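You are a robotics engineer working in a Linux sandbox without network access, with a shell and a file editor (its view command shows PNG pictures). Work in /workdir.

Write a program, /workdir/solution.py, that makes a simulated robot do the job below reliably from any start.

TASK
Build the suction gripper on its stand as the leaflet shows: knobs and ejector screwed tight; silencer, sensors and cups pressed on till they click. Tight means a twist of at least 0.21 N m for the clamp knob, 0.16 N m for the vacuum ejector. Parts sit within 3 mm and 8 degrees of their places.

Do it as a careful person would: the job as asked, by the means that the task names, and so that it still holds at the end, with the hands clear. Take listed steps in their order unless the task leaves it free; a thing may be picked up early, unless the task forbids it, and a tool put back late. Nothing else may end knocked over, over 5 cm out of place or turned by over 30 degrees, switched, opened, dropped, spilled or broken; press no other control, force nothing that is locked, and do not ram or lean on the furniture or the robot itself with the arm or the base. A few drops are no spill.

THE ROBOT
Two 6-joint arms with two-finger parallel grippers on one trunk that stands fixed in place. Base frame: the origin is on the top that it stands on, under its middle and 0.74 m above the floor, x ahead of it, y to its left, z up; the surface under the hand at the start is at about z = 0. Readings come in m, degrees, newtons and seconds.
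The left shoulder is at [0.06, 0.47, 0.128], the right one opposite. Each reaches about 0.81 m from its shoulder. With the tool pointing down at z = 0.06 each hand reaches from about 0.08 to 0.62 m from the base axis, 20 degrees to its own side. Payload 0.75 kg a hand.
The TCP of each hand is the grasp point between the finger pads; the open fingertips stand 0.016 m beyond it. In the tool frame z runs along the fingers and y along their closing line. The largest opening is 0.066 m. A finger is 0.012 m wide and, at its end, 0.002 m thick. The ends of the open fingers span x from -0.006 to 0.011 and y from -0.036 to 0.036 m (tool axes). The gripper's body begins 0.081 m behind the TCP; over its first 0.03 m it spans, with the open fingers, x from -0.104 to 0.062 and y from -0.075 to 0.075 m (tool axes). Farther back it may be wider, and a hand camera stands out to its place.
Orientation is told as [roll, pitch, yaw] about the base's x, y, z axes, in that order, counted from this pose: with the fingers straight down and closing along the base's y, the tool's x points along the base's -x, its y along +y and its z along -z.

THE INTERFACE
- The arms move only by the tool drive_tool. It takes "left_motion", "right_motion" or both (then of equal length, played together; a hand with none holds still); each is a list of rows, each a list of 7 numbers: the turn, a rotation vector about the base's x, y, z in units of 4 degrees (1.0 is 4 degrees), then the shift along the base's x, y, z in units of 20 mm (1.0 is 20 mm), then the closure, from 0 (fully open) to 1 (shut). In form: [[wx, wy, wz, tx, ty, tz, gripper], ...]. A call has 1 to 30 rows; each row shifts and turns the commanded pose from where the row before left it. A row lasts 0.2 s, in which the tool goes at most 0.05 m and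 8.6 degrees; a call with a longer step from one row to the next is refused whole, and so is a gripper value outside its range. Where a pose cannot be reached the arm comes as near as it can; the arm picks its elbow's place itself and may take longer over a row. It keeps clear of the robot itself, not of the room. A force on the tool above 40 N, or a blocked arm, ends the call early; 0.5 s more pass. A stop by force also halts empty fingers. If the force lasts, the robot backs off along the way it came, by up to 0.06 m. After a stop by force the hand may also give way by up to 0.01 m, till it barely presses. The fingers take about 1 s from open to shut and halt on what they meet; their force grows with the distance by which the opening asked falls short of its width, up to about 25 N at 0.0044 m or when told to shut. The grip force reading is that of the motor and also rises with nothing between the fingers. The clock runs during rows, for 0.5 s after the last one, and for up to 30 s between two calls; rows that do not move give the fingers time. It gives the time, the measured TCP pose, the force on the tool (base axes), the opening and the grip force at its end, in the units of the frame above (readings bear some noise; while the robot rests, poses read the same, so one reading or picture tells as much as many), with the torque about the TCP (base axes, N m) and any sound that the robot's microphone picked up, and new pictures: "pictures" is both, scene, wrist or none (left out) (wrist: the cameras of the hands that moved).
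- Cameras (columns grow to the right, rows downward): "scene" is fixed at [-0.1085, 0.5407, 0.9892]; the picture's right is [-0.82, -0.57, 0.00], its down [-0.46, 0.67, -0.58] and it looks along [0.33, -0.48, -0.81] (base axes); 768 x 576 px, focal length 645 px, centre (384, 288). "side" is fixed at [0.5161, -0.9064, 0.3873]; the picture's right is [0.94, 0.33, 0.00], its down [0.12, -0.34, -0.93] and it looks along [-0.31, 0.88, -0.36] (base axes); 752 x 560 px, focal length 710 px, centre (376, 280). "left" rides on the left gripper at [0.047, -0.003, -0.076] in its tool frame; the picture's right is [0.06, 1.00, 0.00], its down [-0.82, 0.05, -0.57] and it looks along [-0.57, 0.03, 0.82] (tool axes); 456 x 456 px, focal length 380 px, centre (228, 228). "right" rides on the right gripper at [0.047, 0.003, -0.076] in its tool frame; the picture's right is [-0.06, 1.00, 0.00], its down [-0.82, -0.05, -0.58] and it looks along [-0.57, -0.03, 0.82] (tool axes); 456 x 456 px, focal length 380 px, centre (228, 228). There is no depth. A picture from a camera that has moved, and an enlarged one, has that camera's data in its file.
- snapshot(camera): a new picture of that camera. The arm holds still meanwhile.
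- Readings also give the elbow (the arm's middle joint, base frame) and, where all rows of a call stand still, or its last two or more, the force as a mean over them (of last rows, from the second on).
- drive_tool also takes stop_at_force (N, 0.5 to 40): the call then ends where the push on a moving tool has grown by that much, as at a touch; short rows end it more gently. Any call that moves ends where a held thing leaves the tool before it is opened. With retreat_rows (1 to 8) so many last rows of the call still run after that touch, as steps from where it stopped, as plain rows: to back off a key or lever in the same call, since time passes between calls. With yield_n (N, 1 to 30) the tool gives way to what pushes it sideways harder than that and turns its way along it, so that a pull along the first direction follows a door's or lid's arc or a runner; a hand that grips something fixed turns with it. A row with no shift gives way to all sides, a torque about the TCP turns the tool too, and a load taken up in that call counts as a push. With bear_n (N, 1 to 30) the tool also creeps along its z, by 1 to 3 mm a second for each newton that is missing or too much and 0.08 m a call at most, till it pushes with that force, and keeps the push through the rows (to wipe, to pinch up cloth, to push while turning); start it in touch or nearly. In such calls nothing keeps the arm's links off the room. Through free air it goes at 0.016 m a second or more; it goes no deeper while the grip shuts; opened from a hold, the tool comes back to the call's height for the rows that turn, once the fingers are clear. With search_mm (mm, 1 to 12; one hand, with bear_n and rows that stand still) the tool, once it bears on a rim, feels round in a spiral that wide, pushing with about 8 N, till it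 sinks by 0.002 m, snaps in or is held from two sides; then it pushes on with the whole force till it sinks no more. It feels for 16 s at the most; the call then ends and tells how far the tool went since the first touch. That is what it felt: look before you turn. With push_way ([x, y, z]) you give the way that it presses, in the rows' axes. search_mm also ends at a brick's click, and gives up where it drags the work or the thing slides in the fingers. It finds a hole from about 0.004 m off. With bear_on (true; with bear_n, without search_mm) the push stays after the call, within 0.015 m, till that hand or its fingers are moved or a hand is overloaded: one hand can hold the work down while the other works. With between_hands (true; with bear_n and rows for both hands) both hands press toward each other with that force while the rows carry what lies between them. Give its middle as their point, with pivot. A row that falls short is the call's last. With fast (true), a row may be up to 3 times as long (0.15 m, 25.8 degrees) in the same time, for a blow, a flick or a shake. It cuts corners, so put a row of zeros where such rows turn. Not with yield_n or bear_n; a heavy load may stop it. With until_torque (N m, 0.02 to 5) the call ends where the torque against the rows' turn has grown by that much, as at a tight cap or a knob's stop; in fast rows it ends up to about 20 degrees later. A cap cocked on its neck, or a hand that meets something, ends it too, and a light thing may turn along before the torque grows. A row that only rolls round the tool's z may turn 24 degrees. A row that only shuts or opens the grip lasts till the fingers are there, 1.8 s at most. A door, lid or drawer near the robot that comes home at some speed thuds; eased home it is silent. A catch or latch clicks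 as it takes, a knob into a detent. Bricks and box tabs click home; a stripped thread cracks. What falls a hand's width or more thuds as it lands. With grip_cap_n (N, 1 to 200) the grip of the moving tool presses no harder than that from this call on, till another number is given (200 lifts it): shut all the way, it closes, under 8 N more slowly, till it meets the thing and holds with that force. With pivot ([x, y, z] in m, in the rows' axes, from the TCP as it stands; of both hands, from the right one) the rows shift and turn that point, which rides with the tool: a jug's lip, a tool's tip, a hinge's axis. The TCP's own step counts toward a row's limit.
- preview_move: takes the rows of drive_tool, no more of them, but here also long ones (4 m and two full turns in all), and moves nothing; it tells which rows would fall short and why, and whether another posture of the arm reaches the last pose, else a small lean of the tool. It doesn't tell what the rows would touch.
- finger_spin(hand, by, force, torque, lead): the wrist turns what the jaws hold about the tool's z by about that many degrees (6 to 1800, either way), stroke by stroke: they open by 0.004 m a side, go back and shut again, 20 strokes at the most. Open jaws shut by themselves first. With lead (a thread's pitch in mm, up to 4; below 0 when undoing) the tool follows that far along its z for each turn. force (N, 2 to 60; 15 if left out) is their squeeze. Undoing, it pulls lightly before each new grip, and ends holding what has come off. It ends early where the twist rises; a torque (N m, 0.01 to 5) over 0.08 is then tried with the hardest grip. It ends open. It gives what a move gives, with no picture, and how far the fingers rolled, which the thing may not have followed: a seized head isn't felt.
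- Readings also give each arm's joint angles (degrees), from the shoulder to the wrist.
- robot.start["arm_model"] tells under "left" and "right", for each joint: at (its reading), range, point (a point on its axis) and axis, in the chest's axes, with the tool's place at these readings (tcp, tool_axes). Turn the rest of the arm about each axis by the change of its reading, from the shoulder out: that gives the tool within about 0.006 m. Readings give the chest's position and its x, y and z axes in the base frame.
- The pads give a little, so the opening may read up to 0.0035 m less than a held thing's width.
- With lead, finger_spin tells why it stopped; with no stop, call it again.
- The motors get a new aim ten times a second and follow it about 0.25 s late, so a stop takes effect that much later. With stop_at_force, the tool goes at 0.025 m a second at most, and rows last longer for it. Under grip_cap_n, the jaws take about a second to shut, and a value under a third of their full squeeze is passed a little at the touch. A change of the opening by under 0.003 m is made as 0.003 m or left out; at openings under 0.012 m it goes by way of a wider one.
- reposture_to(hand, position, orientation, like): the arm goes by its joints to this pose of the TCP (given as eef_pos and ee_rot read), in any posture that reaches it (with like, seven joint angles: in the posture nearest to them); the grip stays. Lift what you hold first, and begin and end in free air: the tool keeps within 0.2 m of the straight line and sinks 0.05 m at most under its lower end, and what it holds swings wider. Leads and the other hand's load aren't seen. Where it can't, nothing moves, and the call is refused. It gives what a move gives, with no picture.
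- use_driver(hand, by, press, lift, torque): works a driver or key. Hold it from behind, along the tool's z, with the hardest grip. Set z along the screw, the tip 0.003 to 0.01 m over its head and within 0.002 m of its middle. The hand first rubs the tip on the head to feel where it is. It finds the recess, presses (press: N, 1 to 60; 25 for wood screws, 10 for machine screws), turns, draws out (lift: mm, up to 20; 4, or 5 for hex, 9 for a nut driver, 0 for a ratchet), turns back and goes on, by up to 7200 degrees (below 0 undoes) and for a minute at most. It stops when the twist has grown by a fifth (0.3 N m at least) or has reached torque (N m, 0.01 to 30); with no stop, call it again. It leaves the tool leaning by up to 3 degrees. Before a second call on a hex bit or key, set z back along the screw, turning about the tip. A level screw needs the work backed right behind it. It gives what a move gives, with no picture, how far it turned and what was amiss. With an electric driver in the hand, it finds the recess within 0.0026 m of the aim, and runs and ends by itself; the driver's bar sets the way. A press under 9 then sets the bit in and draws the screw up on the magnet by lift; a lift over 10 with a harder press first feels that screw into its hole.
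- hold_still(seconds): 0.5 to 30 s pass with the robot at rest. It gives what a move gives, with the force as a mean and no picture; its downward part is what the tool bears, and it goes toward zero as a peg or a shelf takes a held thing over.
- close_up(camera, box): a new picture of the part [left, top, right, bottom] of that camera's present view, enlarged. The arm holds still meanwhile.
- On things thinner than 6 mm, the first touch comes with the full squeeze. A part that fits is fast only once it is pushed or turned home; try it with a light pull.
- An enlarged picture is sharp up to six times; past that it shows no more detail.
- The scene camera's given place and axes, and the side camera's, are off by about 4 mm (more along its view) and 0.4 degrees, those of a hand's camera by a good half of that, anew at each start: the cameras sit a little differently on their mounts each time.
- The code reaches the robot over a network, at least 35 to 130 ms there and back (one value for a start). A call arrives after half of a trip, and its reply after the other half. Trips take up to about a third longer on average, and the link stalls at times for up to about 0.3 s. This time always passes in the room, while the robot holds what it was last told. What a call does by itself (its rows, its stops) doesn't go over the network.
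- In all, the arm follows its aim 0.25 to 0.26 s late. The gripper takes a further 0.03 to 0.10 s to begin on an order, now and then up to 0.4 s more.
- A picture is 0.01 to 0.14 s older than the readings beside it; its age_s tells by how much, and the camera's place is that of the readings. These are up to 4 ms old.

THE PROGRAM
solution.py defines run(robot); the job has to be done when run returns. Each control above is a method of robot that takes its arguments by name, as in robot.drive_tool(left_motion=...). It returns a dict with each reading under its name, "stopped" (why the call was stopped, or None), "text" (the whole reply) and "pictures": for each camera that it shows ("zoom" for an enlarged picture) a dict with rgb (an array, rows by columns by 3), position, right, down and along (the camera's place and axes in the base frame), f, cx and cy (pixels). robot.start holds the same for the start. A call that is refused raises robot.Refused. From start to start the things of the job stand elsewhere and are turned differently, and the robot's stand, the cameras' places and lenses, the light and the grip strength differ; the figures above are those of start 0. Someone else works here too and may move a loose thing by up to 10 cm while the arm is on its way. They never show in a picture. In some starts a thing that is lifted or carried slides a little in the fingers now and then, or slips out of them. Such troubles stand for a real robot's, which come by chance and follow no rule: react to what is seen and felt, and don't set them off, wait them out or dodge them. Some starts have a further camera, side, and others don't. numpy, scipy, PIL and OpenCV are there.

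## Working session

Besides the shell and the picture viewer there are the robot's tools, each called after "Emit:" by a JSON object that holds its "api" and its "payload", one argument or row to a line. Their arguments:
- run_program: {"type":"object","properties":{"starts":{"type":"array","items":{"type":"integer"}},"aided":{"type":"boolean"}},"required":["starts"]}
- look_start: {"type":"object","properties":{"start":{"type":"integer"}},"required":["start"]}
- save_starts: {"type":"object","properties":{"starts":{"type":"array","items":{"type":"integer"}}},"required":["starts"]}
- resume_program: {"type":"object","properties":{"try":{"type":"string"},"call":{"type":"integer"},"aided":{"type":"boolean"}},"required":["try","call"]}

Start 0 reads:
clock: 0.0
left_eef_pos: [0.3488, 0.0483, 0.2304]
left_ee_rot: [0.9, 0.6, -0.3]
left_force: [1.5, -2.2, 1.1]
left_wrist_torque: [0.05, -0.01, 0.0]
left_grip_width: 0.066
left_grasp_force: 0.1
left_joint angles: [55.6, 38.8, 0.0, 30.6, 0.0, 111.7, 55.2]
left_elbow: [0.192, 0.2769, 0.3249]
right_eef_pos: [0.3631, -0.3375, 0.2625]
right_ee_rot: [-0.4, 0.7, 0.1]
right_force: [0.3, -0.1, -0.7]
right_wrist_torque: [0.0, 0.01, 0.0]
right_grip_width: 0.066
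right_grasp_force: 0.0
right_joint angles: [23.7, -4.7, 0.0, 88.9, -0.1, 96.7, 23.5]
right_elbow: [0.0919, -0.456, 0.4321]
chest position: [0.0001, -0.0001, 0.128]
chest axes: [[1.0, 0.0004, 0.0], [-0.0004, 1.0, 0.0], [0.0, 0.0, 1.0]]
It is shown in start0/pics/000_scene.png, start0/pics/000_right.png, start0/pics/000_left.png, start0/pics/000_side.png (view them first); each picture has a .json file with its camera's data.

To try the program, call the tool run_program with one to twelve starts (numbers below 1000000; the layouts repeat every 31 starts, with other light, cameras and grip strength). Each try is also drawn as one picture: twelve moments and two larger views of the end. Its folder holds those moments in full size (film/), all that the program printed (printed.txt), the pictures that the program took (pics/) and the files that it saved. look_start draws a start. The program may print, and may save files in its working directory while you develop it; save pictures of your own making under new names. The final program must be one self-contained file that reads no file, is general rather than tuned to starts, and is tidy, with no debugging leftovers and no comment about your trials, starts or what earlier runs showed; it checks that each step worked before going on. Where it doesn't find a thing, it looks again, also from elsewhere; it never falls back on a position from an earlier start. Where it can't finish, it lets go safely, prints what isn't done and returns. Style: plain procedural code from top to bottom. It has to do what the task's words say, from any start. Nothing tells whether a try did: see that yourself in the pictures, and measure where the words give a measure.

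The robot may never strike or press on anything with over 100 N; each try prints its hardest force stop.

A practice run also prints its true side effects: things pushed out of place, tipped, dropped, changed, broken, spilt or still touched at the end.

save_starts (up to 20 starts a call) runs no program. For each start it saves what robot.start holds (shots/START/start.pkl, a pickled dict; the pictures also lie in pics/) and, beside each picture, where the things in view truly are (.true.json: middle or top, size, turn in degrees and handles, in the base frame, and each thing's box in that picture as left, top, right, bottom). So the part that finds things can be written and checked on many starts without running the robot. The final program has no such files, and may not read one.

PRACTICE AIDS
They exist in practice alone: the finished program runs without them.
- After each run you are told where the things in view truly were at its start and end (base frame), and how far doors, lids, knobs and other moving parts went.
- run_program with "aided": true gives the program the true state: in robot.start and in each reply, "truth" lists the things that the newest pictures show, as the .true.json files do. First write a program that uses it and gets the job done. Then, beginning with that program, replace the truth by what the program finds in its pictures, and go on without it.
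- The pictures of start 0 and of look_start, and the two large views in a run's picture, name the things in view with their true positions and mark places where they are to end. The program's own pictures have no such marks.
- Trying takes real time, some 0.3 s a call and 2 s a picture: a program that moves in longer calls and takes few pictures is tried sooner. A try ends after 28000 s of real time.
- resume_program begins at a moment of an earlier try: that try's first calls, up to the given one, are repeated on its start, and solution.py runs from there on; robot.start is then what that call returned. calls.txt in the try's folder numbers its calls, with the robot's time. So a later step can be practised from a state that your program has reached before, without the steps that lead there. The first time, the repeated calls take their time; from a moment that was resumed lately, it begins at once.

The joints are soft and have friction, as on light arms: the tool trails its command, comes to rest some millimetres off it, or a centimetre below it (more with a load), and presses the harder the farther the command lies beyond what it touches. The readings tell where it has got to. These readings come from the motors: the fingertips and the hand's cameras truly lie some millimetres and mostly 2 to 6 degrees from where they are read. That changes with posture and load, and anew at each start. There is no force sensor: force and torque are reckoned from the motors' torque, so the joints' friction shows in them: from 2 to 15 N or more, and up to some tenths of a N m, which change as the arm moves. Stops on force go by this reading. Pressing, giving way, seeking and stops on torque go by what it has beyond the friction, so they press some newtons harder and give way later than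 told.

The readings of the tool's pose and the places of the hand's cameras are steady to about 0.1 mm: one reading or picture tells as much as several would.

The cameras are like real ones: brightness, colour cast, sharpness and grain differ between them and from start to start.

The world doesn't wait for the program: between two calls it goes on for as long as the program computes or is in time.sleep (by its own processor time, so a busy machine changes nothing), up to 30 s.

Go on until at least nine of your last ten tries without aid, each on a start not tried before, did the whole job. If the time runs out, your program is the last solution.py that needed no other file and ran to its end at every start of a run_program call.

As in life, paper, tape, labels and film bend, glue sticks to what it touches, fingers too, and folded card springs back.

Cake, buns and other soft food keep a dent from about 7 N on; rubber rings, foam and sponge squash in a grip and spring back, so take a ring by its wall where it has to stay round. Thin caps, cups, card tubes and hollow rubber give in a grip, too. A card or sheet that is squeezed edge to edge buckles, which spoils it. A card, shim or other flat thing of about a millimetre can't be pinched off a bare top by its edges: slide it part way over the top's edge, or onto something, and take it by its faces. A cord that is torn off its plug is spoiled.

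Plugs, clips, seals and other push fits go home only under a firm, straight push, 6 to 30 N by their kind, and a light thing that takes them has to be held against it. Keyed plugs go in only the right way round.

```bash
cd /workdir; ls -laR . | head -60; nproc; free -g; python3 -c "import cv2, numpy, scipy; print(cv2.__version__, numpy.__version__, scipy.__version__)"; pip list 2>/dev/null
```

```text
.:
total 16
drwxr-xr-x  4 agent agent 4096 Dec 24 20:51 .
drwxr-xr-x 22 root  root  4096 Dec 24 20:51 ..
drwxr-xr-x  2 agent agent 4096 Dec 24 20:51 pics
drwxr-xr-x  3 agent agent 4096 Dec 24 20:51 start0

./pics:
total 8
drwxr-xr-x 2 agent agent 4096 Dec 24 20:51 .
drwxr-xr-x 4 agent agent 4096 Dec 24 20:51 ..

./start0:
total 12
drwxr-xr-x 3 agent agent 4096 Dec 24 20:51 .
drwxr-xr-x 4 agent agent 4096 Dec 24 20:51 ..
drwxr-xr-x 2 agent agent 4096 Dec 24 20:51 pics

./start0/pics:
total 1880
drwxr-xr-x 2 agent agent   4096 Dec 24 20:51 .
drwxr-xr-x 3 agent agent   4096 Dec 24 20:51 ..
-rw-r--r-- 1 agent agent    198 Jan  1  1970 000_left.json
-rw-r--r-- 1 agent agent 264076 Jan  1  1970 000_left.png
-rw-r--r-- 1 agent agent    201 Jan  1  1970 000_right.json
-rw-r--r-- 1 agent agent 292957 Jan  1  1970 000_right.png
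-rw-r--r-- 1 agent agent    200 Jan  1  1970 000_scene.json
-rw-r--r-- 1 agent agent 668118 Jan  1  1970 000_scene.png
-rw-r--r-- 1 agent agent    197 Jan  1  1970 000_side.json
-rw-r--r-- 1 agent agent 665045 Jan  1  1970 000_side.png
2
               total        used        free      shared  buff/cache   available
Mem:               3           0           3           0           0           3
Swap:              0           0           0
4.12.0 2.3.5 1.16.1
```

View /workdir/start0/pics/000_scene.png

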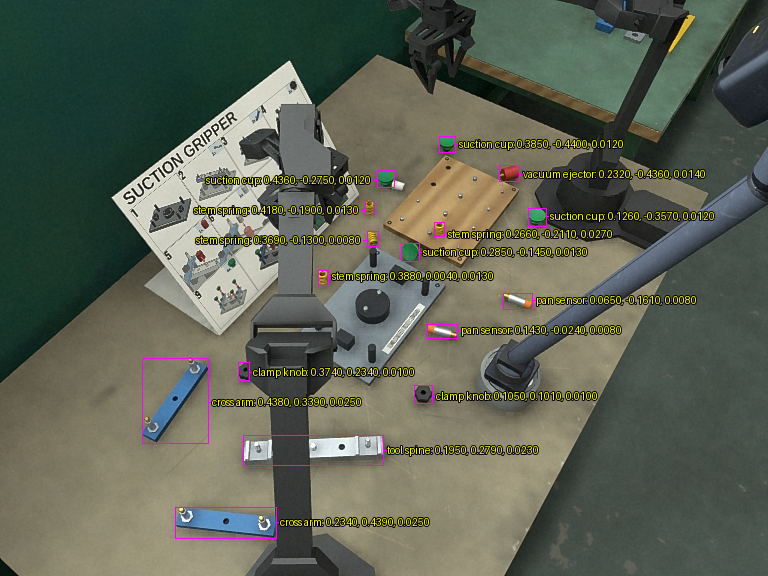

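View /workdir/start0/pics/000_right.png

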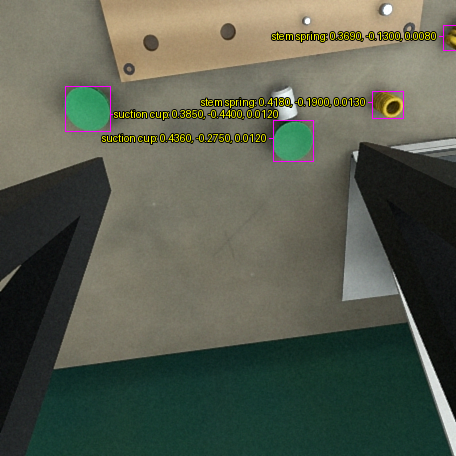

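View /workdir/start0/pics/000_left.png

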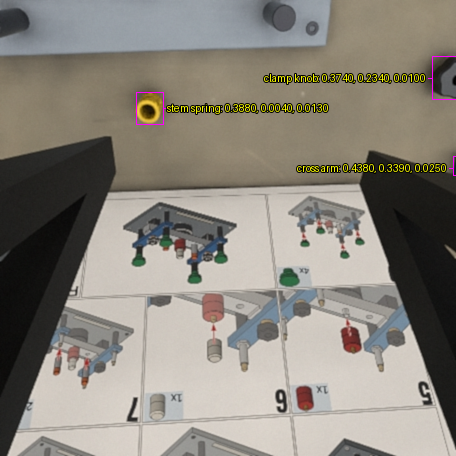

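View /workdir/start0/pics/000_side.png

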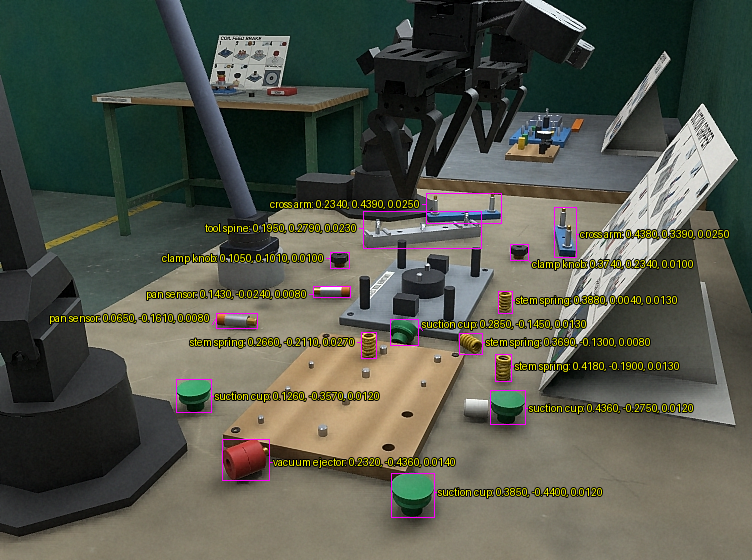

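Emit:
{"api": "save_starts", "payload": {
  "starts": [0,1,2,3,4,5,6,7,8,9,10,11,12,13,14,15]
}}

```text
shots/0: start.pkl, pics/000_scene.true.json, pics/000_right.true.json, pics/000_left.true.json, pics/000_side.true.json
shots/1: start.pkl, pics/000_scene.true.json, pics/000_right.true.json, pics/000_left.true.json, pics/000_side.true.json
shots/2: start.pkl, pics/000_scene.true.json, pics/000_right.true.json, pics/000_left.true.json, pics/000_side.true.json
shots/3: start.pkl, pics/000_scene.true.json, pics/000_right.true.json, pics/000_left.true.json, pics/000_side.true.json
shots/4: start.pkl, pics/000_scene.true.json, pics/000_right.true.json, pics/000_left.true.json, pics/000_side.true.json
shots/5: start.pkl, pics/000_scene.true.json, pics/000_right.true.json, pics/000_left.true.json, pics/000_side.true.json
shots/6: start.pkl, pics/000_scene.true.json, pics/000_right.true.json, pics/000_left.true.json, pics/000_side.true.json
shots/7: start.pkl, pics/000_scene.true.json, pics/000_right.true.json, pics/000_left.true.json, pics/000_side.true.json
shots/8: start.pkl, pics/000_scene.true.json, pics/000_right.true.json, pics/000_left.true.json, pics/000_side.true.json
shots/9: start.pkl, pics/000_scene.true.json, pics/000_right.true.json, pics/000_left.true.json, pics/000_side.true.json
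shots/10: start.pkl, pics/000_scene.true.json, pics/000_right.true.json, pics/000_left.true.json, pics/000_side.true.json
shots/11: start.pkl, pics/000_scene.true.json, pics/000_right.true.json, pics/000_left.true.json, pics/000_side.true.json
shots/12: start.pkl, pics/000_scene.true.json, pics/000_right.true.json, pics/000_left.true.json, pics/000_side.true.json
shots/13: start.pkl, pics/000_scene.true.json, pics/000_right.true.json, pics/000_left.true.json, pics/000_side.true.json
shots/14: start.pkl, pics/000_scene.true.json, pics/000_right.true.json, pics/000_left.true.json, pics/000_side.true.json
shots/15: start.pkl, pics/000_scene.true.json, pics/000_right.true.json, pics/000_left.true.json, pics/000_side.true.json
```

```bash
cd /workdir; cat start0/pics/*.json; echo; ls -R shots | head -40; python3 --version; python3 -m pip list 2>/dev/null; python3 -c "help('modules')" 2>/dev/null | tail -80; which gcc g++ cc clang
```

```text
{"position": [0.3022, 0.0443, 0.3066], "right": [-0.0544, 0.9984, 0.0154], "down": [0.8231, 0.0361, 0.5668], "along": [0.5654, 0.0435, -0.8237], "f": 380.4, "cx": 228.0, "cy": 228.0, "age_s": 0.031}{"position": [0.3167, -0.3338, 0.3389], "right": [0.0577, 0.9983, -0.0088], "down": [0.8238, -0.0426, 0.5654], "along": [0.5639, -0.0399, -0.8249], "f": 380.4, "cx": 228.0, "cy": 228.0, "age_s": 0.044}{"position": [-0.1085, 0.5407, 0.9892], "right": [-0.8249, -0.5653, 0.0], "down": [-0.4594, 0.6704, -0.5828], "along": [0.3294, -0.4807, -0.8126], "f": 644.6, "cx": 384.0, "cy": 288.0, "age_s": 0.064}{"position": [0.5161, -0.9064, 0.3873], "right": [0.945, 0.3271, 0.0], "down": [0.1162, -0.3358, -0.9347], "along": [-0.3057, 0.8833, -0.3554], "f": 710.3, "cx": 376.0, "cy": 280.0, "age_s": 0.087}
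shots:
0
1
10
11
12
13
14
15
2
3
4
5
6
7
8
9

shots/0:
pics
start.pkl

shots/0/pics:
000_left.json
000_left.png
000_left.true.json
000_right.json
000_right.png
000_right.true.json
000_scene.json
000_scene.png
000_scene.true.json
000_side.json
000_side.png
000_side.true.json

shots/1:
pics
start.pkl

Python 3.13.15
__future__          _string             fileinput           resource
__hello__           _strptime           fnmatch             rlcompleter
__phello__          _struct             fractions           robot_link
_abc                _suggestions        fsspec              runpy
_aix_support        _symtable           ftplib              sched
_android_support    _sysconfig          functools           scipy
_apple_support      _sysconfigdata__linux_x86_64-linux-gnu gc                  secrets
_ast                _testbuffer         genericpath         select
_asyncio            _testcapi           getopt              selectors
_bisect             _testclinic         getpass             shelve
_blake2             _testclinic_limited gettext             shlex
_bz2                _testexternalinspection glfw                shutil
_codecs             _testimportmultiple glob                signal
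_codecs_cn          _testinternalcapi   graphlib            site
_codecs_hk          _testlimitedcapi    grp                 smtplib
_codecs_iso2022     _testmultiphase     gzip                socket
_codecs_jp          _testsinglephase    hashlib             socketserver
_codecs_kr          _thread             heapq               sqlite3
_codecs_tw          _threading_local    hmac                sre_compile
_collections        _tokenize           html                sre_constants
_collections_abc    _tracemalloc        http                sre_parse
_colorize           _typing             idlelib             ssl
_compat_pickle      _uuid               imaplib             stat
_compression        _warnings           importlib           statistics
_contextvars        _weakref            importlib_resources string
_csv                _weakrefset         inspect             stringprep
_ctypes             _xxtestfuzz         io                  struct
_ctypes_test        _zoneinfo           ipaddress           subprocess
_curses             abc                 itertools           symtable
_curses_panel       absl                json                sys
_datetime           antigravity         keyword             sysconfig
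_dbm                argparse            linecache           syslog
_decimal            array               locale              tabnanny
_elementtree        ast                 logging             tarfile
_functools          asyncio             lzma                tempfile
_gdbm               atexit              mailbox             termios
_hashlib            base64              marshal             test
_heapq              bdb                 math                textwrap
_imp                binascii            mimetypes           this
_interpchannels     bisect              mmap                threading
_interpqueues       builtins            modulefinder        time
_interpreters       bz2                 mujoco              timeit
_io                 cProfile            multiprocessing     tkinter
_ios_support        calendar            netrc               token
_json               cmath               ntpath              tokenize
_locale             cmd                 nturl2path          tomllib
_lsprof             code                numbers             trace
_lzma               codecs              numpy               traceback
_markupbase         codeop              opcode              tracemalloc
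_md5                collections         operator            tty
_multibytecodec     colorsys            optparse            turtle
_multiprocessing    compileall          os                  turtledemo
_opcode             concurrent          pathlib             types
_opcode_metadata    configparser        pdb                 typing
_operator           contextlib          pickle              typing_extensions
_osx_support        contextvars         pickletools         unicodedata
_pickle             copy                pkgutil             unittest
_posixshmem         copyreg             platform            urllib
_posixsubprocess    csv                 plistlib            uuid
_py_abc             ctypes              poplib              venv
_pydatetime         curses              posix               warnings
_pydecimal          cv2                 posixpath           wave
_pyio               dataclasses         pprint              weakref
_pylong             datetime            profile             webbrowser
_pyrepl             dbm                 pstats              wsgiref
_queue              decimal             pty                 xml
_random             difflib             pwd                 xmlrpc
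_sha1               dis                 py_compile          xxlimited
_sha2               doctest             pyclbr              xxlimited_35
_sha3               email               pydoc               xxsubtype
_signal             encodings           pydoc_data          zipapp
_sitebuiltins       ensurepip           pyexpat             zipfile
_socket             enum                queue               zipimport
_sqlite3            errno               quopri              zipp
_sre                etils               random              zlib
_ssl                faulthandler        re                  zoneinfo

Enter any module name to get more help.  Or, type "modules spam" to search
for modules whose name or summary contain the string "spam".
which: no gcc in (/usr/local/sbin:/usr/local/bin:/usr/sbin:/usr/bin:/sbin:/bin)
which: no g++ in (/usr/local/sbin:/usr/local/bin:/usr/sbin:/usr/bin:/sbin:/bin)
which: no cc in (/usr/local/sbin:/usr/local/bin:/usr/sbin:/usr/bin:/sbin:/bin)
which: no clang in (/usr/local/sbin:/usr/local/bin:/usr/sbin:/usr/bin:/sbin:/bin)
```

```bash
cd /workdir; cat shots/0/pics/000_scene.true.json; echo; echo; python3 -c "
import pickle
d=pickle.load(open('shots/0/start.pkl','rb'))
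for k,v in d.items():
    if k=='pictures':
        for c,p in v.items(): print(c,{a:(b if a!='rgb' else b.shape) for a,b in p.items()})
    else: print(k,':',v)
"
```

```text
{"time_s": 0.0, "things": [{"name": "tool spine", "centre": [0.195, 0.279, 0.023], "size": [0.216, 0.03, 0.046], "yaw": 37.0, "tilt": 0, "foot_top_z": [0.0, 0.046], "box": [243, 435, 383, 465]}, {"name": "cross arm", "centre": [0.438, 0.339, 0.025], "size": [0.026, 0.146, 0.051], "yaw": -171.0, "tilt": 0, "foot_top_z": [0.0, 0.051], "box": [142, 358, 208, 443]}, {"name": "stem spring", "centre": [0.388, 0.004, 0.013], "size": [0.018, 0.017, 0.026], "yaw": 2.0, "tilt": 0, "foot_top_z": [0.0, 0.026], "box": [318, 270, 328, 285]}, {"name": "stem spring", "centre": [0.369, -0.13, 0.008], "size": [0.018, 0.017, 0.026], "yaw": 49.0, "tilt": 90, "foot_top_z": [-0.003, 0.019], "box": [367, 231, 378, 246]}, {"name": "cross arm", "centre": [0.234, 0.439, 0.025], "size": [0.026, 0.146, 0.051], "yaw": 118.0, "tilt": 0, "foot_top_z": [0.0, 0.051], "box": [175, 507, 276, 538]}, {"name": "stem spring", "centre": [0.266, -0.211, 0.027], "size": [0.018, 0.017, 0.026], "yaw": -41.0, "tilt": 0, "foot_top_z": [0.014, 0.04], "box": [434, 222, 444, 236]}, {"name": "stem spring", "centre": [0.418, -0.19, 0.013], "size": [0.018, 0.017, 0.026], "yaw": 138.0, "tilt": 0, "foot_top_z": [0.0, 0.026], "box": [365, 201, 374, 215]}, {"name": "clamp knob", "centre": [0.374, 0.234, 0.01], "size": [0.03, 0.03, 0.02], "yaw": -102.0, "tilt": 0, "foot_top_z": [0.0, 0.02], "box": [238, 362, 249, 380]}, {"name": "pan sensor", "centre": [0.065, -0.161, 0.008], "size": [0.016, 0.016, 0.053], "yaw": 8.0, "tilt": 90, "foot_top_z": [0.0, 0.016], "box": [503, 293, 532, 309]}, {"name": "suction cup", "centre": [0.436, -0.275, 0.012], "size": [0.035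, 0.035, 0.024], "yaw": 170.0, "tilt": 0, "foot_top_z": [0.0, 0.024], "box": [377, 170, 394, 187]}, {"name": "suction cup", "centre": [0.385, -0.44, 0.012], "size": [0.035, 0.035, 0.024], "yaw": 175.0, "tilt": 0, "foot_top_z": [0.0, 0.024], "box": [439, 136, 455, 152]}, {"name": "clamp knob", "centre": [0.105, 0.101, 0.01], "size": [0.03, 0.03, 0.02], "yaw": -151.0, "tilt": 0, "foot_top_z": [0.0, 0.02], "box": [414, 385, 432, 403]}, {"name": "pan sensor", "centre": [0.143, -0.024, 0.008], "size": [0.016, 0.016, 0.053], "yaw": -164.0, "tilt": 90, "foot_top_z": [0.0, 0.016], "box": [427, 324, 457, 338]}, {"name": "suction cup", "centre": [0.126, -0.357, 0.012], "size": [0.035, 0.035, 0.024], "yaw": -39.0, "tilt": 0, "foot_top_z": [0.0, 0.024], "box": [528, 208, 546, 226]}, {"name": "suction cup", "centre": [0.285, -0.145, 0.013], "size": [0.035, 0.035, 0.024], "yaw": 123.0, "tilt": 59, "foot_top_z": [-0.013, 0.039], "box": [401, 243, 419, 261]}, {"name": "vacuum ejector", "centre": [0.232, -0.436, 0.014], "size": [0.028, 0.028, 0.038], "yaw": -125.0, "tilt": 90, "foot_top_z": [0.0, 0.028], "box": [499, 165, 519, 181]}]}

stopped : None
text : clock: 0.0
left_eef_pos: [0.3488, 0.0483, 0.2304]
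left_ee_rot: [0.9, 0.6, -0.3]
left_force: [1.5, -2.2, 1.1]
left_wrist_torque: [0.05, -0.01, 0.0]
left_grip_width: 0.066
left_grasp_force: 0.1
left_joint angles: [55.6, 38.8, 0.0, 30.6, 0.0, 111.7, 55.2]
left_elbow: [0.192, 0.2769, 0.3249]
right_eef_pos: [0.3631, -0.3375, 0.2625]
right_ee_rot: [-0.4, 0.7, 0.1]
right_force: [0.3, -0.1, -0.7]
right_wrist_torque: [0.0, 0.01, 0.0]
right_grip_width: 0.066
right_grasp_force: 0.0
right_joint angles: [23.7, -4.7, 0.0, 88.9, -0.1, 96.7, 23.5]
right_elbow: [0.0919, -0.456, 0.4321]
chest position: [0.0001, -0.0001, 0.128]
chest axes: [[1.0, 0.0004, 0.0], [-0.0004, 1.0, 0.0], [0.0, 0.0, 1.0]]
clock : 0.0
left_eef_pos : [0.3488, 0.0483, 0.2304]
left_ee_rot : [0.9, 0.6, -0.3]
left_force : [1.5, -2.2, 1.1]
left_wrist_torque : [0.05, -0.01, 0.0]
left_grip_width : 0.066
left_grasp_force : 0.1
left_joint angles : [55.6, 38.8, 0.0, 30.6, 0.0, 111.7, 55.2]
left_elbow : [0.192, 0.2769, 0.3249]
right_eef_pos : [0.3631, -0.3375, 0.2625]
right_ee_rot : [-0.4, 0.7, 0.1]
right_force : [0.3, -0.1, -0.7]
right_wrist_torque : [0.0, 0.01, 0.0]
right_grip_width : 0.066
right_grasp_force : 0.0
right_joint angles : [23.7, -4.7, 0.0, 88.9, -0.1, 96.7, 23.5]
right_elbow : [0.0919, -0.456, 0.4321]
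chest position : [0.0001, -0.0001, 0.128]
chest axes : [[1.0, 0.0004, 0.0], [-0.0004, 1.0, 0.0], [0.0, 0.0, 1.0]]
scene {'position': array([-0.1085,  0.5407,  0.9892]), 'right': array([-0.8249, -0.5653,  0.    ]), 'down': array([-0.4594,  0.6704, -0.5828]), 'along': array([ 0.3294, -0.4807, -0.8126]), 'f': 644.6, 'cx': 384.0, 'cy': 288.0, 'age_s': 0.064, 'rgb': (576, 768, 3)}
right {'position': array([ 0.3167, -0.3338,  0.3389]), 'right': array([ 0.0577,  0.9983, -0.0088]), 'down': array([ 0.8238, -0.0426,  0.5654]), 'along': array([ 0.5639, -0.0399, -0.8249]), 'f': 380.4, 'cx': 228.0, 'cy': 228.0, 'age_s': 0.044, 'rgb': (456, 456, 3)}
left {'position': array([0.3022, 0.0443, 0.3066]), 'right': array([-0.0544,  0.9984,  0.0154]), 'down': array([0.8231, 0.0361, 0.5668]), 'along': array([ 0.5654,  0.0435, -0.8237]), 'f': 380.4, 'cx': 228.0, 'cy': 228.0, 'age_s': 0.031, 'rgb': (456, 456, 3)}
side {'position': array([ 0.5161, -0.9064,  0.3873]), 'right': array([0.945 , 0.3271, 0.    ]), 'down': array([ 0.1162, -0.3358, -0.9347]), 'along': array([-0.3057,  0.8833, -0.3554]), 'f': 710.3, 'cx': 376.0, 'cy': 280.0, 'age_s': 0.087, 'rgb': (560, 752, 3)}
arm_model : {'left': {'at': [55.59, 38.79, 0.0, 30.61, 0.04, 111.69, 55.23], 'range': [[-175.0, 175.0], [-104.0, 70.0], [0.0, 0.0], [2.0, 178.0], [-175.0, 175.0], [-105.0, 126.0], [-175.0, 175.0]], 'point': [[0.06, 0.47, -0.048], [0.06, 0.47, 0.0], [0.06, 0.47, 0.0], [0.1924, 0.2766, 0.1966], [0.2982, 0.1222, 0.2669], [0.3511, 0.045, 0.3021], [0.3499, 0.0466, 0.1974]], 'axis': [[0.0, 0.0, -1.0], [0.825, 0.5651, 0.0], [0.0, 0.0, 0.0], [0.825, 0.5651, 0.0], [-0.5289, 0.7723, -0.3518], [0.8252, 0.5649, -0.0007], [0.0113, -0.0154, 0.9998]], 'slides': [False, False, False, False, False, False, False], 'tcp': [0.3489, 0.048, 0.1024], 'tool_axes':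 [[-0.9999, 0.0057, 0.0106], [0.0058, 0.9999, 0.0153], [-0.0105, 0.0154, -0.9998]]}, 'right': {'at': [23.68, -4.66, 0.0, 88.85, -0.12, 96.65, 23.53], 'range': [[-175.0, 175.0], [-104.0, 70.0], [0.0, 0.0], [2.0, 178.0], [-175.0, 175.0], [-105.0, 126.0], [-175.0, 175.0]], 'point': [[0.06, -0.47, -0.048], [0.06, -0.47, 0.0], [0.06, -0.47, 0.0], [0.0921, -0.4559, 0.3039], [0.2743, -0.376, 0.3241], [0.3654, -0.3361, 0.3342], [0.3641, -0.3369, 0.2295]], 'axis': [[0.0, 0.0, 1.0], [-0.4016, 0.9158, 0.0], [0.0, 0.0, 0.0], [-0.4016, 0.9158, 0.0], [0.9111, 0.3996, 0.1011], [-0.4014, 0.9159, -0.0021], [-0.0127, -0.0079, -0.9999]], 'slides': [False, False, False, False, False, False, False], 'tcp': [0.3629, -0.3376, 0.1345], 'tool_axes': [[-0.9999, -0.0016, 0.012], [-0.0017, 1.0, -0.0078], [-0.0119, -0.0078, -0.9999]]}}
```

Emit:
{"api": "save_starts", "payload": {
  "starts": [16,17,18,19,20,21,22,23,24,25,26,27,28,29,30]
}}

```text
shots/16: start.pkl, pics/000_scene.true.json, pics/000_right.true.json, pics/000_left.true.json, pics/000_side.true.json
shots/17: start.pkl, pics/000_scene.true.json, pics/000_right.true.json, pics/000_left.true.json, pics/000_side.true.json
shots/18: start.pkl, pics/000_scene.true.json, pics/000_right.true.json, pics/000_left.true.json, pics/000_side.true.json
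shots/19: start.pkl, pics/000_scene.true.json, pics/000_right.true.json, pics/000_left.true.json, pics/000_side.true.json
shots/20: start.pkl, pics/000_scene.true.json, pics/000_right.true.json, pics/000_left.true.json, pics/000_side.true.json
shots/21: start.pkl, pics/000_scene.true.json, pics/000_right.true.json, pics/000_left.true.json, pics/000_side.true.json
shots/22: start.pkl, pics/000_scene.true.json, pics/000_right.true.json, pics/000_left.true.json, pics/000_side.true.json
shots/23: start.pkl, pics/000_scene.true.json, pics/000_right.true.json, pics/000_left.true.json, pics/000_side.true.json
shots/24: start.pkl, pics/000_scene.true.json, pics/000_right.true.json, pics/000_left.true.json, pics/000_side.true.json
shots/25: start.pkl, pics/000_scene.true.json, pics/000_right.true.json, pics/000_left.true.json, pics/000_side.true.json
shots/26: start.pkl, pics/000_scene.true.json, pics/000_right.true.json, pics/000_left.true.json, pics/000_side.true.json
shots/27: start.pkl, pics/000_scene.true.json, pics/000_right.true.json, pics/000_left.true.json, pics/000_side.true.json
shots/28: start.pkl, pics/000_scene.true.json, pics/000_right.true.json, pics/000_left.true.json, pics/000_side.true.json
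shots/29: start.pkl, pics/000_scene.true.json, pics/000_right.true.json, pics/000_left.true.json, pics/000_side.true.json
shots/30: start.pkl, pics/000_scene.true.json, pics/000_right.true.json, pics/000_left.true.json, pics/000_side.true.json
```

```bash
cd /workdir; mkdir -p dev tmp; cat > dev/mont.py <<'E'
import sys,cv2,numpy as np
def mont(files,cols,out,scale=1.0,labels=None):
    ims=[cv2.imread(f) if isinstance(f,str) else f for f in files]
    ims=[i if i is not None else np.zeros((50,50,3),np.uint8) for i in ims]
    if scale!=1: ims=[cv2.resize(i,None,fx=scale,fy=scale,interpolation=cv2.INTER_AREA if scale<1 else cv2.INTER_CUBIC) for i in ims]
    h=max(i.shape[0] for i in ims);w=max(i.shape[1] for i in ims)
    rows=(len(ims)+cols-1)//cols
    M=np.zeros((rows*h,cols*w,3),np.uint8)
    for k,i in enumerate(ims):
        r,c=divmod(k,cols);M[r*h:r*h+i.shape[0],c*w:c*w+i.shape[1]]=i
        if labels is not None: cv2.putText(M,str(labels[k]),(c*w+4,r*h+16),0,0.55,(0,255,255),2)
    cv2.imwrite(out,M)
if __name__=='__main__':
    fs=sys.argv[4:]
    mont(fs,int(sys.argv[2]),sys.argv[1],float(sys.argv[3]),[f.split('/')[-1][:-4] for f in fs])
E
python3 dev/mont.py tmp/a.png 2 1 shots/{1,2,3,4}/pics/000_scene.png; python3 dev/mont.py tmp/b.png 2 1 shots/{5,6,7,8}/pics/000_scene.png
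```

```text
(no output)
```

View /workdir/tmp/a.png

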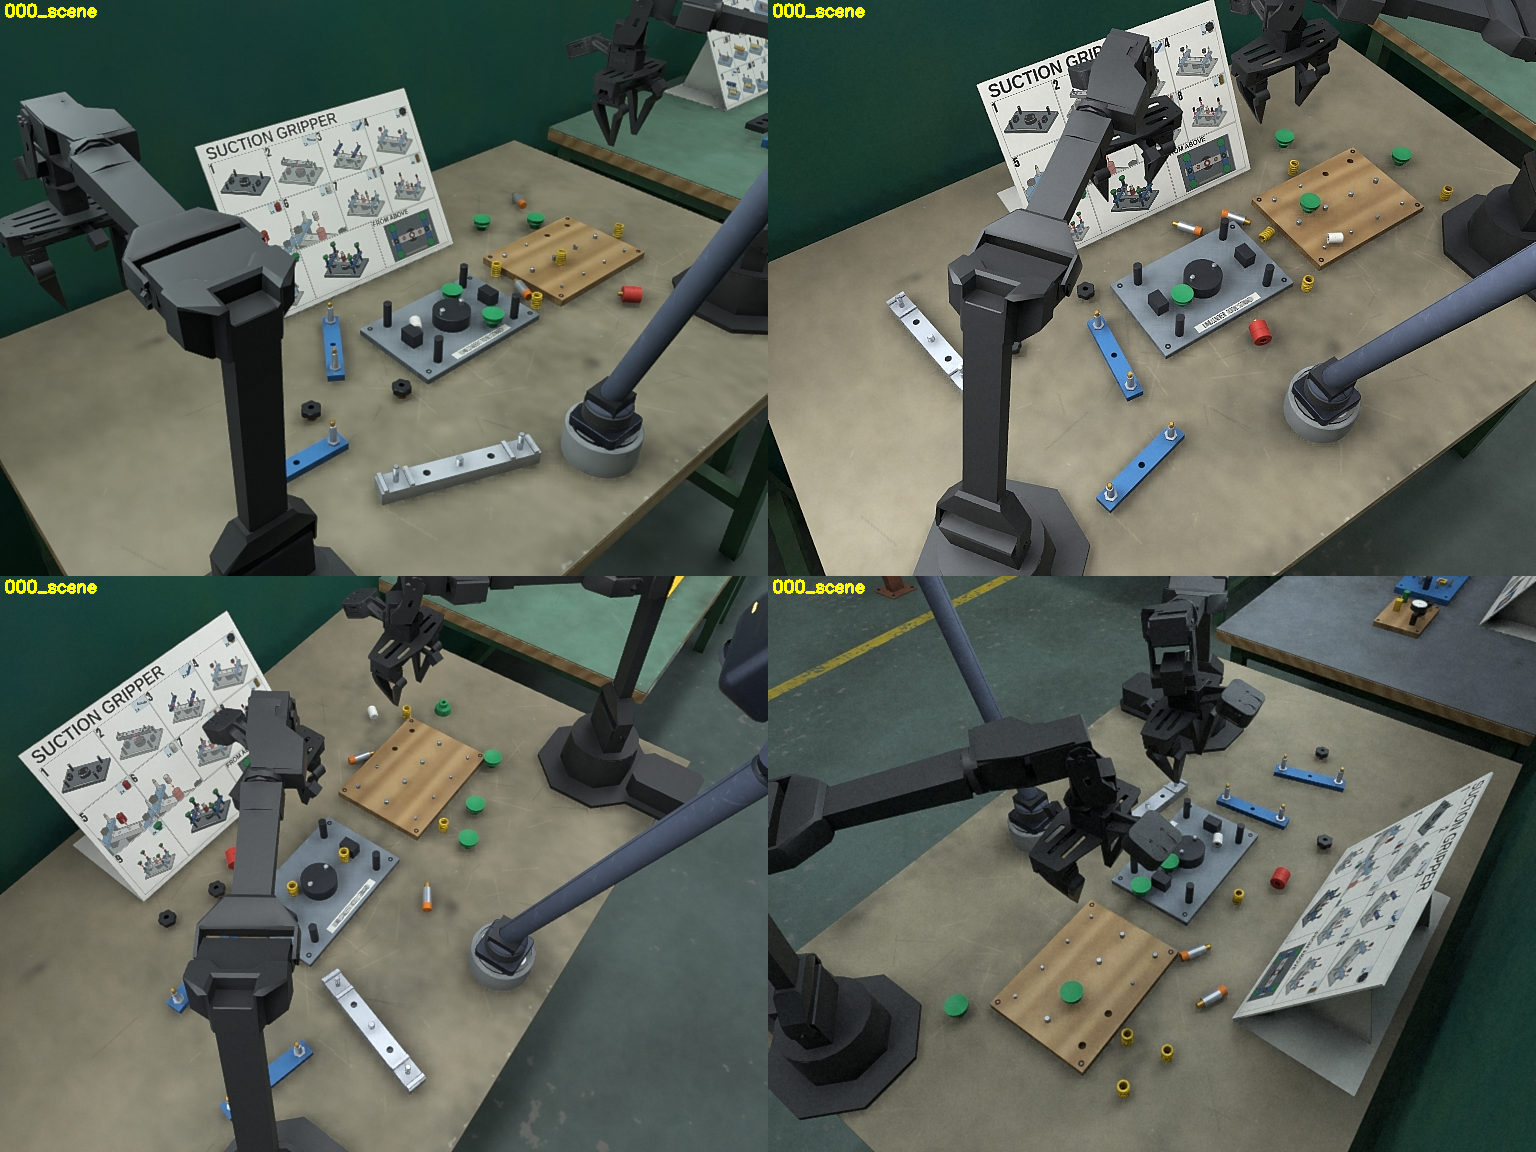

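View /workdir/tmp/b.png

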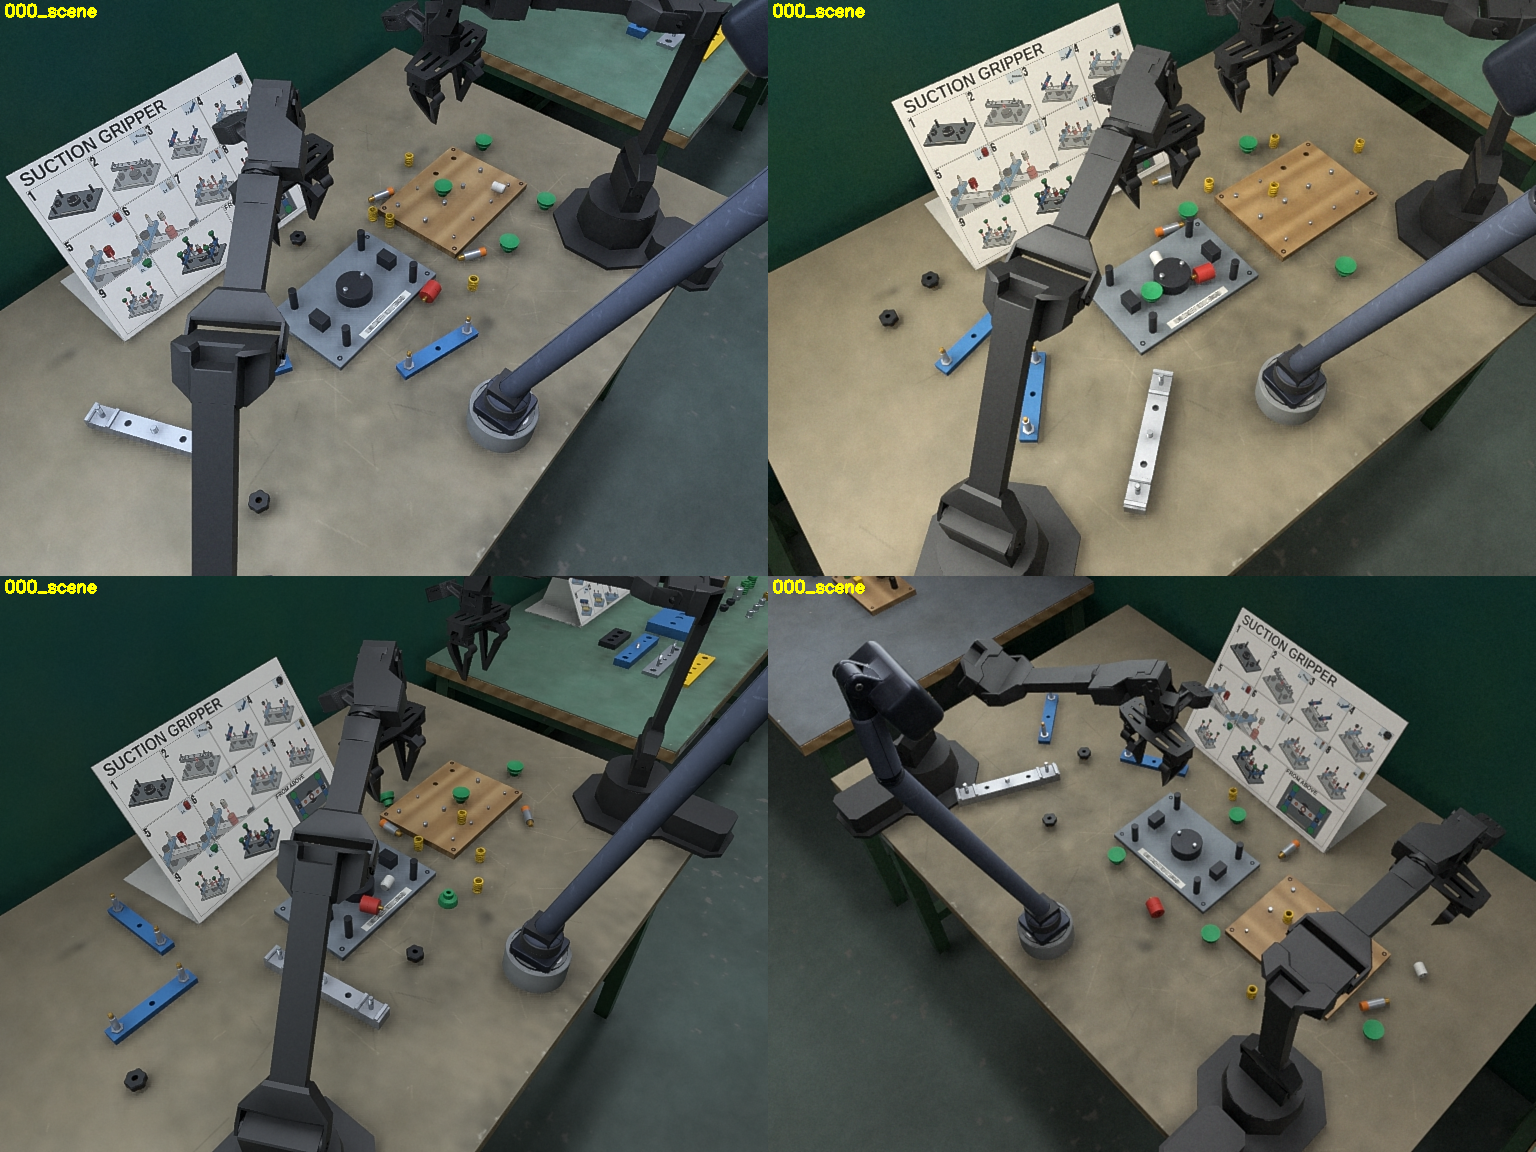

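```bash
cd /workdir; cat > solution.py <<'E'
import numpy as np, cv2
def save(r,name):
    for c,p in r['pictures'].items():
        cv2.imwrite(f'{name}_{c}.png',p['rgb'][:,:,::-1])
def run(robot):
    print([a for a in dir(robot) if not a.startswith('_')])
    r=robot.close_up(camera='scene',box=[190,80,460,320]); print(r['text']); save(r,'l0')
    for k,b in enumerate([[205,130,335,230],[300,105,430,205],[310,160,440,260],[240,190,370,290],[310,195,450,300]]):
        r=robot.close_up(camera='scene',box=b); save(r,f'l{k+1}')
    r=robot.close_up(camera='scene',box=[350,250,550,390]); save(r,'stand')
    r=robot.close_up(camera='scene',box=[470,190,660,320]); save(r,'board')
    r=robot.close_up(camera='scene',box=[370,400,550,520]); save(r,'spine')
    print({k:v for k,v in r['pictures']['zoom'].items() if k!='rgb'},r['pictures']['zoom']['rgb'].shape)
    print(r.keys())
E
cat > dev/table.py <<'E'
import json,glob,pickle,collections
import numpy as np
for s in range(31):
    T={}
    for f in glob.glob(f'shots/{s}/pics/*.true.json'):
        for t in json.load(open(f))['things']:
            T[(t['name'],tuple(t['centre']))]=t
    d=pickle.load(open(f'shots/{s}/start.pkl','rb'))
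    print(s,len(T),list(d['pictures']),d['pictures']['scene']['position'],d['left_eef_pos'],d['right_eef_pos'])
    by=collections.defaultdict(list)
    for k,t in T.items(): by[t['name']].append(t)
    for n in sorted(by): print('    ',n,' | '.join('%.3f %.3f %.3f t%d'%(*t['centre'],t['tilt']) for t in by[n]))
E
python3 dev/table.py > tmp/table.txt; grep -v '^ ' tmp/table.txt; head -45 tmp/table.txt
```

```text
0 16 ['scene', 'right', 'left', 'side'] [-0.1085  0.5407  0.9892] [0.3488, 0.0483, 0.2304] [0.3631, -0.3375, 0.2625]
1 16 ['scene', 'right', 'left', 'side'] [-0.3617  0.6822  0.7447] [0.3961, 0.4696, 0.2642] [0.2696, -0.3553, 0.2702]
2 16 ['scene', 'right', 'left', 'side'] [-0.2445  0.4469  0.9074] [0.3387, 0.0977, 0.2308] [0.3217, -0.1447, 0.2648]
3 16 ['scene', 'right', 'left', 'side'] [-0.1136  0.4695  0.9738] [0.3405, 0.0906, 0.231] [0.3468, -0.2321, 0.2329]
4 16 ['scene', 'right', 'left', 'side'] [ 0.6257 -0.5043  0.7994] [0.2779, 0.0753, 0.2716] [0.3047, -0.1778, 0.258]
5 16 ['scene', 'right', 'left', 'side'] [-0.1687  0.4713  0.8883] [0.3498, 0.0467, 0.2308] [0.3178, -0.2704, 0.2632]
6 16 ['scene', 'right', 'left', 'side'] [-0.2637  0.4663  0.972 ] [0.287, 0.0246, 0.2306] [0.3541, -0.2199, 0.2321]
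7 16 ['scene', 'right', 'left', 'side'] [-0.2158  0.6258  0.8297] [0.2884, 0.0044, 0.23] [0.3735, -0.3405, 0.2552]
8 16 ['scene', 'right', 'left', 'side'] [-0.3631 -0.6505  1.2683] [0.2879, 0.0165, 0.2309] [0.3954, -0.4707, 0.2251]
9 16 ['scene', 'right', 'left', 'side'] [-0.2853  0.5822  1.2163] [0.2887, 0.0063, 0.2318] [0.3127, -0.3308, 0.2339]
10 16 ['scene', 'right', 'left', 'side'] [-0.1605  0.7599  1.2517] [0.3957, 0.4706, 0.2278] [0.3922, -0.3876, 0.2332]
11 16 ['scene', 'right', 'left', 'side'] [-0.1746  0.5637  0.8136] [0.2878, 0.0207, 0.2305] [0.4133, -0.3202, 0.2318]
12 16 ['scene', 'right', 'left', 'side'] [-0.324   0.6093  0.7329] [0.3952, 0.47, 0.2032] [0.2974, -0.3751, 0.3176]
13 16 ['scene', 'right', 'left', 'side'] [ 0.5498 -0.5741  0.882 ] [0.2863, 0.0253, 0.2305] [0.3265, -0.2613, 0.2613]
14 16 ['scene', 'right', 'left', 'side'] [-0.3122 -0.7441  1.1887] [0.3338, 0.1141, 0.271] [0.3789, -0.266, 0.2322]
15 16 ['scene', 'right', 'left', 'side'] [-0.0545  0.588   0.9726] [0.3246, 0.1373, 0.2318] [0.3211, -0.1469, 0.2747]
16 16 ['scene', 'right', 'left', 'side'] [-0.7248  0.9226  1.4838] [0.3344, 0.1127, 0.2559] [0.3278, -0.1307, 0.254]
17 16 ['scene', 'right', 'left', 'side'] [-0.2214 -0.5544  0.8546] [0.3271, 0.1327, 0.2544] [0.3962, -0.47, 0.2495]
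18 16 ['scene', 'right', 'left', 'side'] [-0.1727  0.799   1.2414] [0.3963, 0.4709, 0.2722] [0.299, -0.3639, 0.2776]
19 16 ['scene', 'right', 'left', 'side'] [0.5599 0.0396 1.091 ] [0.2883, 0.0096, 0.2304] [0.2938, -0.2972, 0.3282]
20 16 ['scene', 'right', 'left', 'side'] [-0.3421  0.5862  0.9533] [0.3346, 0.1102, 0.2588] [0.3179, -0.1523, 0.2321]
21 16 ['scene', 'right', 'left', 'side'] [ 0.3674 -0.016   1.5229] [0.2884, -0.0002, 0.2292] [0.2808, -0.3098, 0.354]
22 16 ['scene', 'right', 'left', 'side'] [-0.2447 -0.3805  0.9763] [0.3959, 0.4692, 0.2514] [0.3859, -0.4036, 0.2573]
23 16 ['scene', 'right', 'left', 'side'] [-0.2715 -0.6474  1.2315] [0.3296, 0.1252, 0.2319] [0.3265, -0.1328, 0.2315]
24 16 ['scene', 'right', 'left', 'side'] [-0.6159  0.8971  1.4607] [0.2784, 0.0761, 0.2758] [0.3231, -0.2655, 0.2899]
25 16 ['scene', 'right', 'left', 'side'] [-0.3443  0.5747  0.6494] [0.3297, 0.1249, 0.2695] [0.3142, -0.1592, 0.2323]
26 16 ['scene', 'right', 'left', 'side'] [ 0.1348 -0.5377  0.9976] [0.3443, 0.0759, 0.2312] [0.3547, -0.2197, 0.2326]
27 16 ['scene', 'right', 'left', 'side'] [-0.1888 -0.5363  0.8643] [0.3473, 0.0563, 0.231] [0.3317, -0.2529, 0.2775]
28 16 ['scene', 'right', 'left', 'side'] [-0.1383 -0.827   1.1236] [0.3389, 0.096, 0.2308] [0.2993, -0.1866, 0.2981]
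29 16 ['scene', 'right', 'left', 'side'] [-0.1749  0.4148  0.9807] [0.3971, 0.4696, 0.2697] [0.3135, -0.2761, 0.2755]
30 16 ['scene', 'right', 'left', 'side'] [-0.35   -0.5813  0.6401] [0.285, 0.038, 0.2634] [0.2879, -0.3033, 0.335]
0 16 ['scene', 'right', 'left', 'side'] [-0.1085  0.5407  0.9892] [0.3488, 0.0483, 0.2304] [0.3631, -0.3375, 0.2625]
     clamp knob 0.374 0.234 0.010 t0 | 0.105 0.101 0.010 t0
     cross arm 0.438 0.339 0.025 t0 | 0.234 0.439 0.025 t0
     pan sensor 0.065 -0.161 0.008 t90 | 0.143 -0.024 0.008 t90
     stem spring 0.388 0.004 0.013 t0 | 0.369 -0.130 0.008 t90 | 0.266 -0.211 0.027 t0 | 0.418 -0.190 0.013 t0
     suction cup 0.436 -0.275 0.012 t0 | 0.385 -0.440 0.012 t0 | 0.126 -0.357 0.012 t0 | 0.285 -0.145 0.013 t59
     tool spine 0.195 0.279 0.023 t0
     vacuum ejector 0.232 -0.436 0.014 t90
1 16 ['scene', 'right', 'left', 'side'] [-0.3617  0.6822  0.7447] [0.3961, 0.4696, 0.2642] [0.2696, -0.3553, 0.2702]
     clamp knob 0.250 0.128 0.010 t0 | 0.296 0.254 0.010 t0
     cross arm 0.395 0.141 0.025 t0 | 0.232 0.324 0.025 t0
     pan sensor 0.312 -0.203 0.008 t90 | 0.535 -0.447 0.008 t90
     stem spring 0.267 -0.187 0.013 t0 | 0.377 -0.208 0.013 t0 | 0.316 -0.309 0.027 t0 | 0.319 -0.489 0.013 t0
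     suction cup 0.270 -0.082 0.024 t0 | 0.360 -0.080 0.024 t0 | 0.446 -0.395 0.012 t0 | 0.509 -0.310 0.012 t0
     tool spine 0.089 0.173 0.023 t0
     vacuum ejector 0.178 -0.320 0.014 t90
2 16 ['scene', 'right', 'left', 'side'] [-0.2445  0.4469  0.9074] [0.3387, 0.0977, 0.2308] [0.3217, -0.1447, 0.2648]
     clamp knob 0.359 0.174 0.010 t0 | 0.332 0.318 0.010 t0
     cross arm 0.068 0.257 0.025 t0 | 0.234 0.198 0.025 t0
     pan sensor 0.353 -0.123 0.008 t90 | 0.382 -0.040 0.008 t90
     stem spring 0.389 -0.282 0.013 t0 | 0.191 -0.465 0.013 t0 | 0.295 -0.143 0.008 t90 | 0.175 -0.129 0.013 t0
     suction cup 0.257 0.059 0.024 t0 | 0.457 -0.316 0.012 t0 | 0.301 -0.464 0.012 t0 | 0.296 -0.235 0.026 t0
     tool spine 0.403 0.414 0.023 t0
     vacuum ejector 0.148 -0.008 0.014 t90
3 16 ['scene', 'right', 'left', 'side'] [-0.1136  0.4695  0.9738] [0.3405, 0.0906, 0.231] [0.3468, -0.2321, 0.2329]
     clamp knob 0.457 0.169 0.010 t0 | 0.484 0.258 0.010 t0
     cross arm 0.179 0.358 0.025 t0 | 0.371 0.289 0.025 t0
     pan sensor 0.159 -0.029 0.008 t90 | 0.439 -0.219 0.008 t90
     stem spring 0.346 0.098 0.025 t0 | 0.317 -0.006 0.025 t0 | 0.433 -0.366 0.013 t0 | 0.216 -0.168 0.013 t0
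     suction cup 0.192 -0.238 0.012 t0 | 0.382 -0.426 0.012 t180 | 0.162 -0.165 0.012 t0 | 0.224 -0.355 0.012 t0
     tool spine 0.099 0.212 0.023 t0
     vacuum ejector 0.472 0.108 0.014 t90
4 16 ['scene', 'right', 'left', 'side'] [ 0.6257 -0.5043  0.7994] [0.2779, 0.0753, 0.2716] [0.3047, -0.1778, 0.258]
     clamp knob 0.459 0.287 0.010 t0 | 0.344 0.530 0.010 t0
     cross arm 0.356 0.445 0.025 t0 | 0.306 0.289 0.025 t0
     pan sensor 0.391 -0.052 0.008 t90 | 0.454 -0.107 0.008 t90
     stem spring 0.430 -0.295 0.013 t0 | 0.450 -0.220 0.013 t0 | 0.393 0.080 0.013 t0 | 0.390 -0.233 0.013 t0
     suction cup 0.287 -0.232 0.026 t0 | 0.157 -0.342 0.012 t0 | 0.260 0.064 0.024 t3 | 0.251 -0.008 0.024 t0
     tool spine 0.141 0.166 0.023 t0
     vacuum ejector 0.432 0.164 0.014 t90
5 16 ['scene', 'right', 'left', 'side'] [-0.1687  0.4713  0.8883] [0.3498, 0.0467, 0.2308] [0.3178, -0.2704, 0.2632]
     clamp knob 0.181 0.313 0.010 t0 | 0.483 -0.070 0.010 t0
     cross arm 0.345 0.189 0.025 t0 | 0.145 -0.040 0.025 t0
     pan sensor 0.219 -0.241 0.008 t90 | 0.443 -0.257 0.008 t90
     stem spring 0.418 -0.204 0.013 t0 | 0.383 -0.211 0.013 t0 | 0.462 -0.369 0.013 t0 | 0.178 -0.185 0.013 t0
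```

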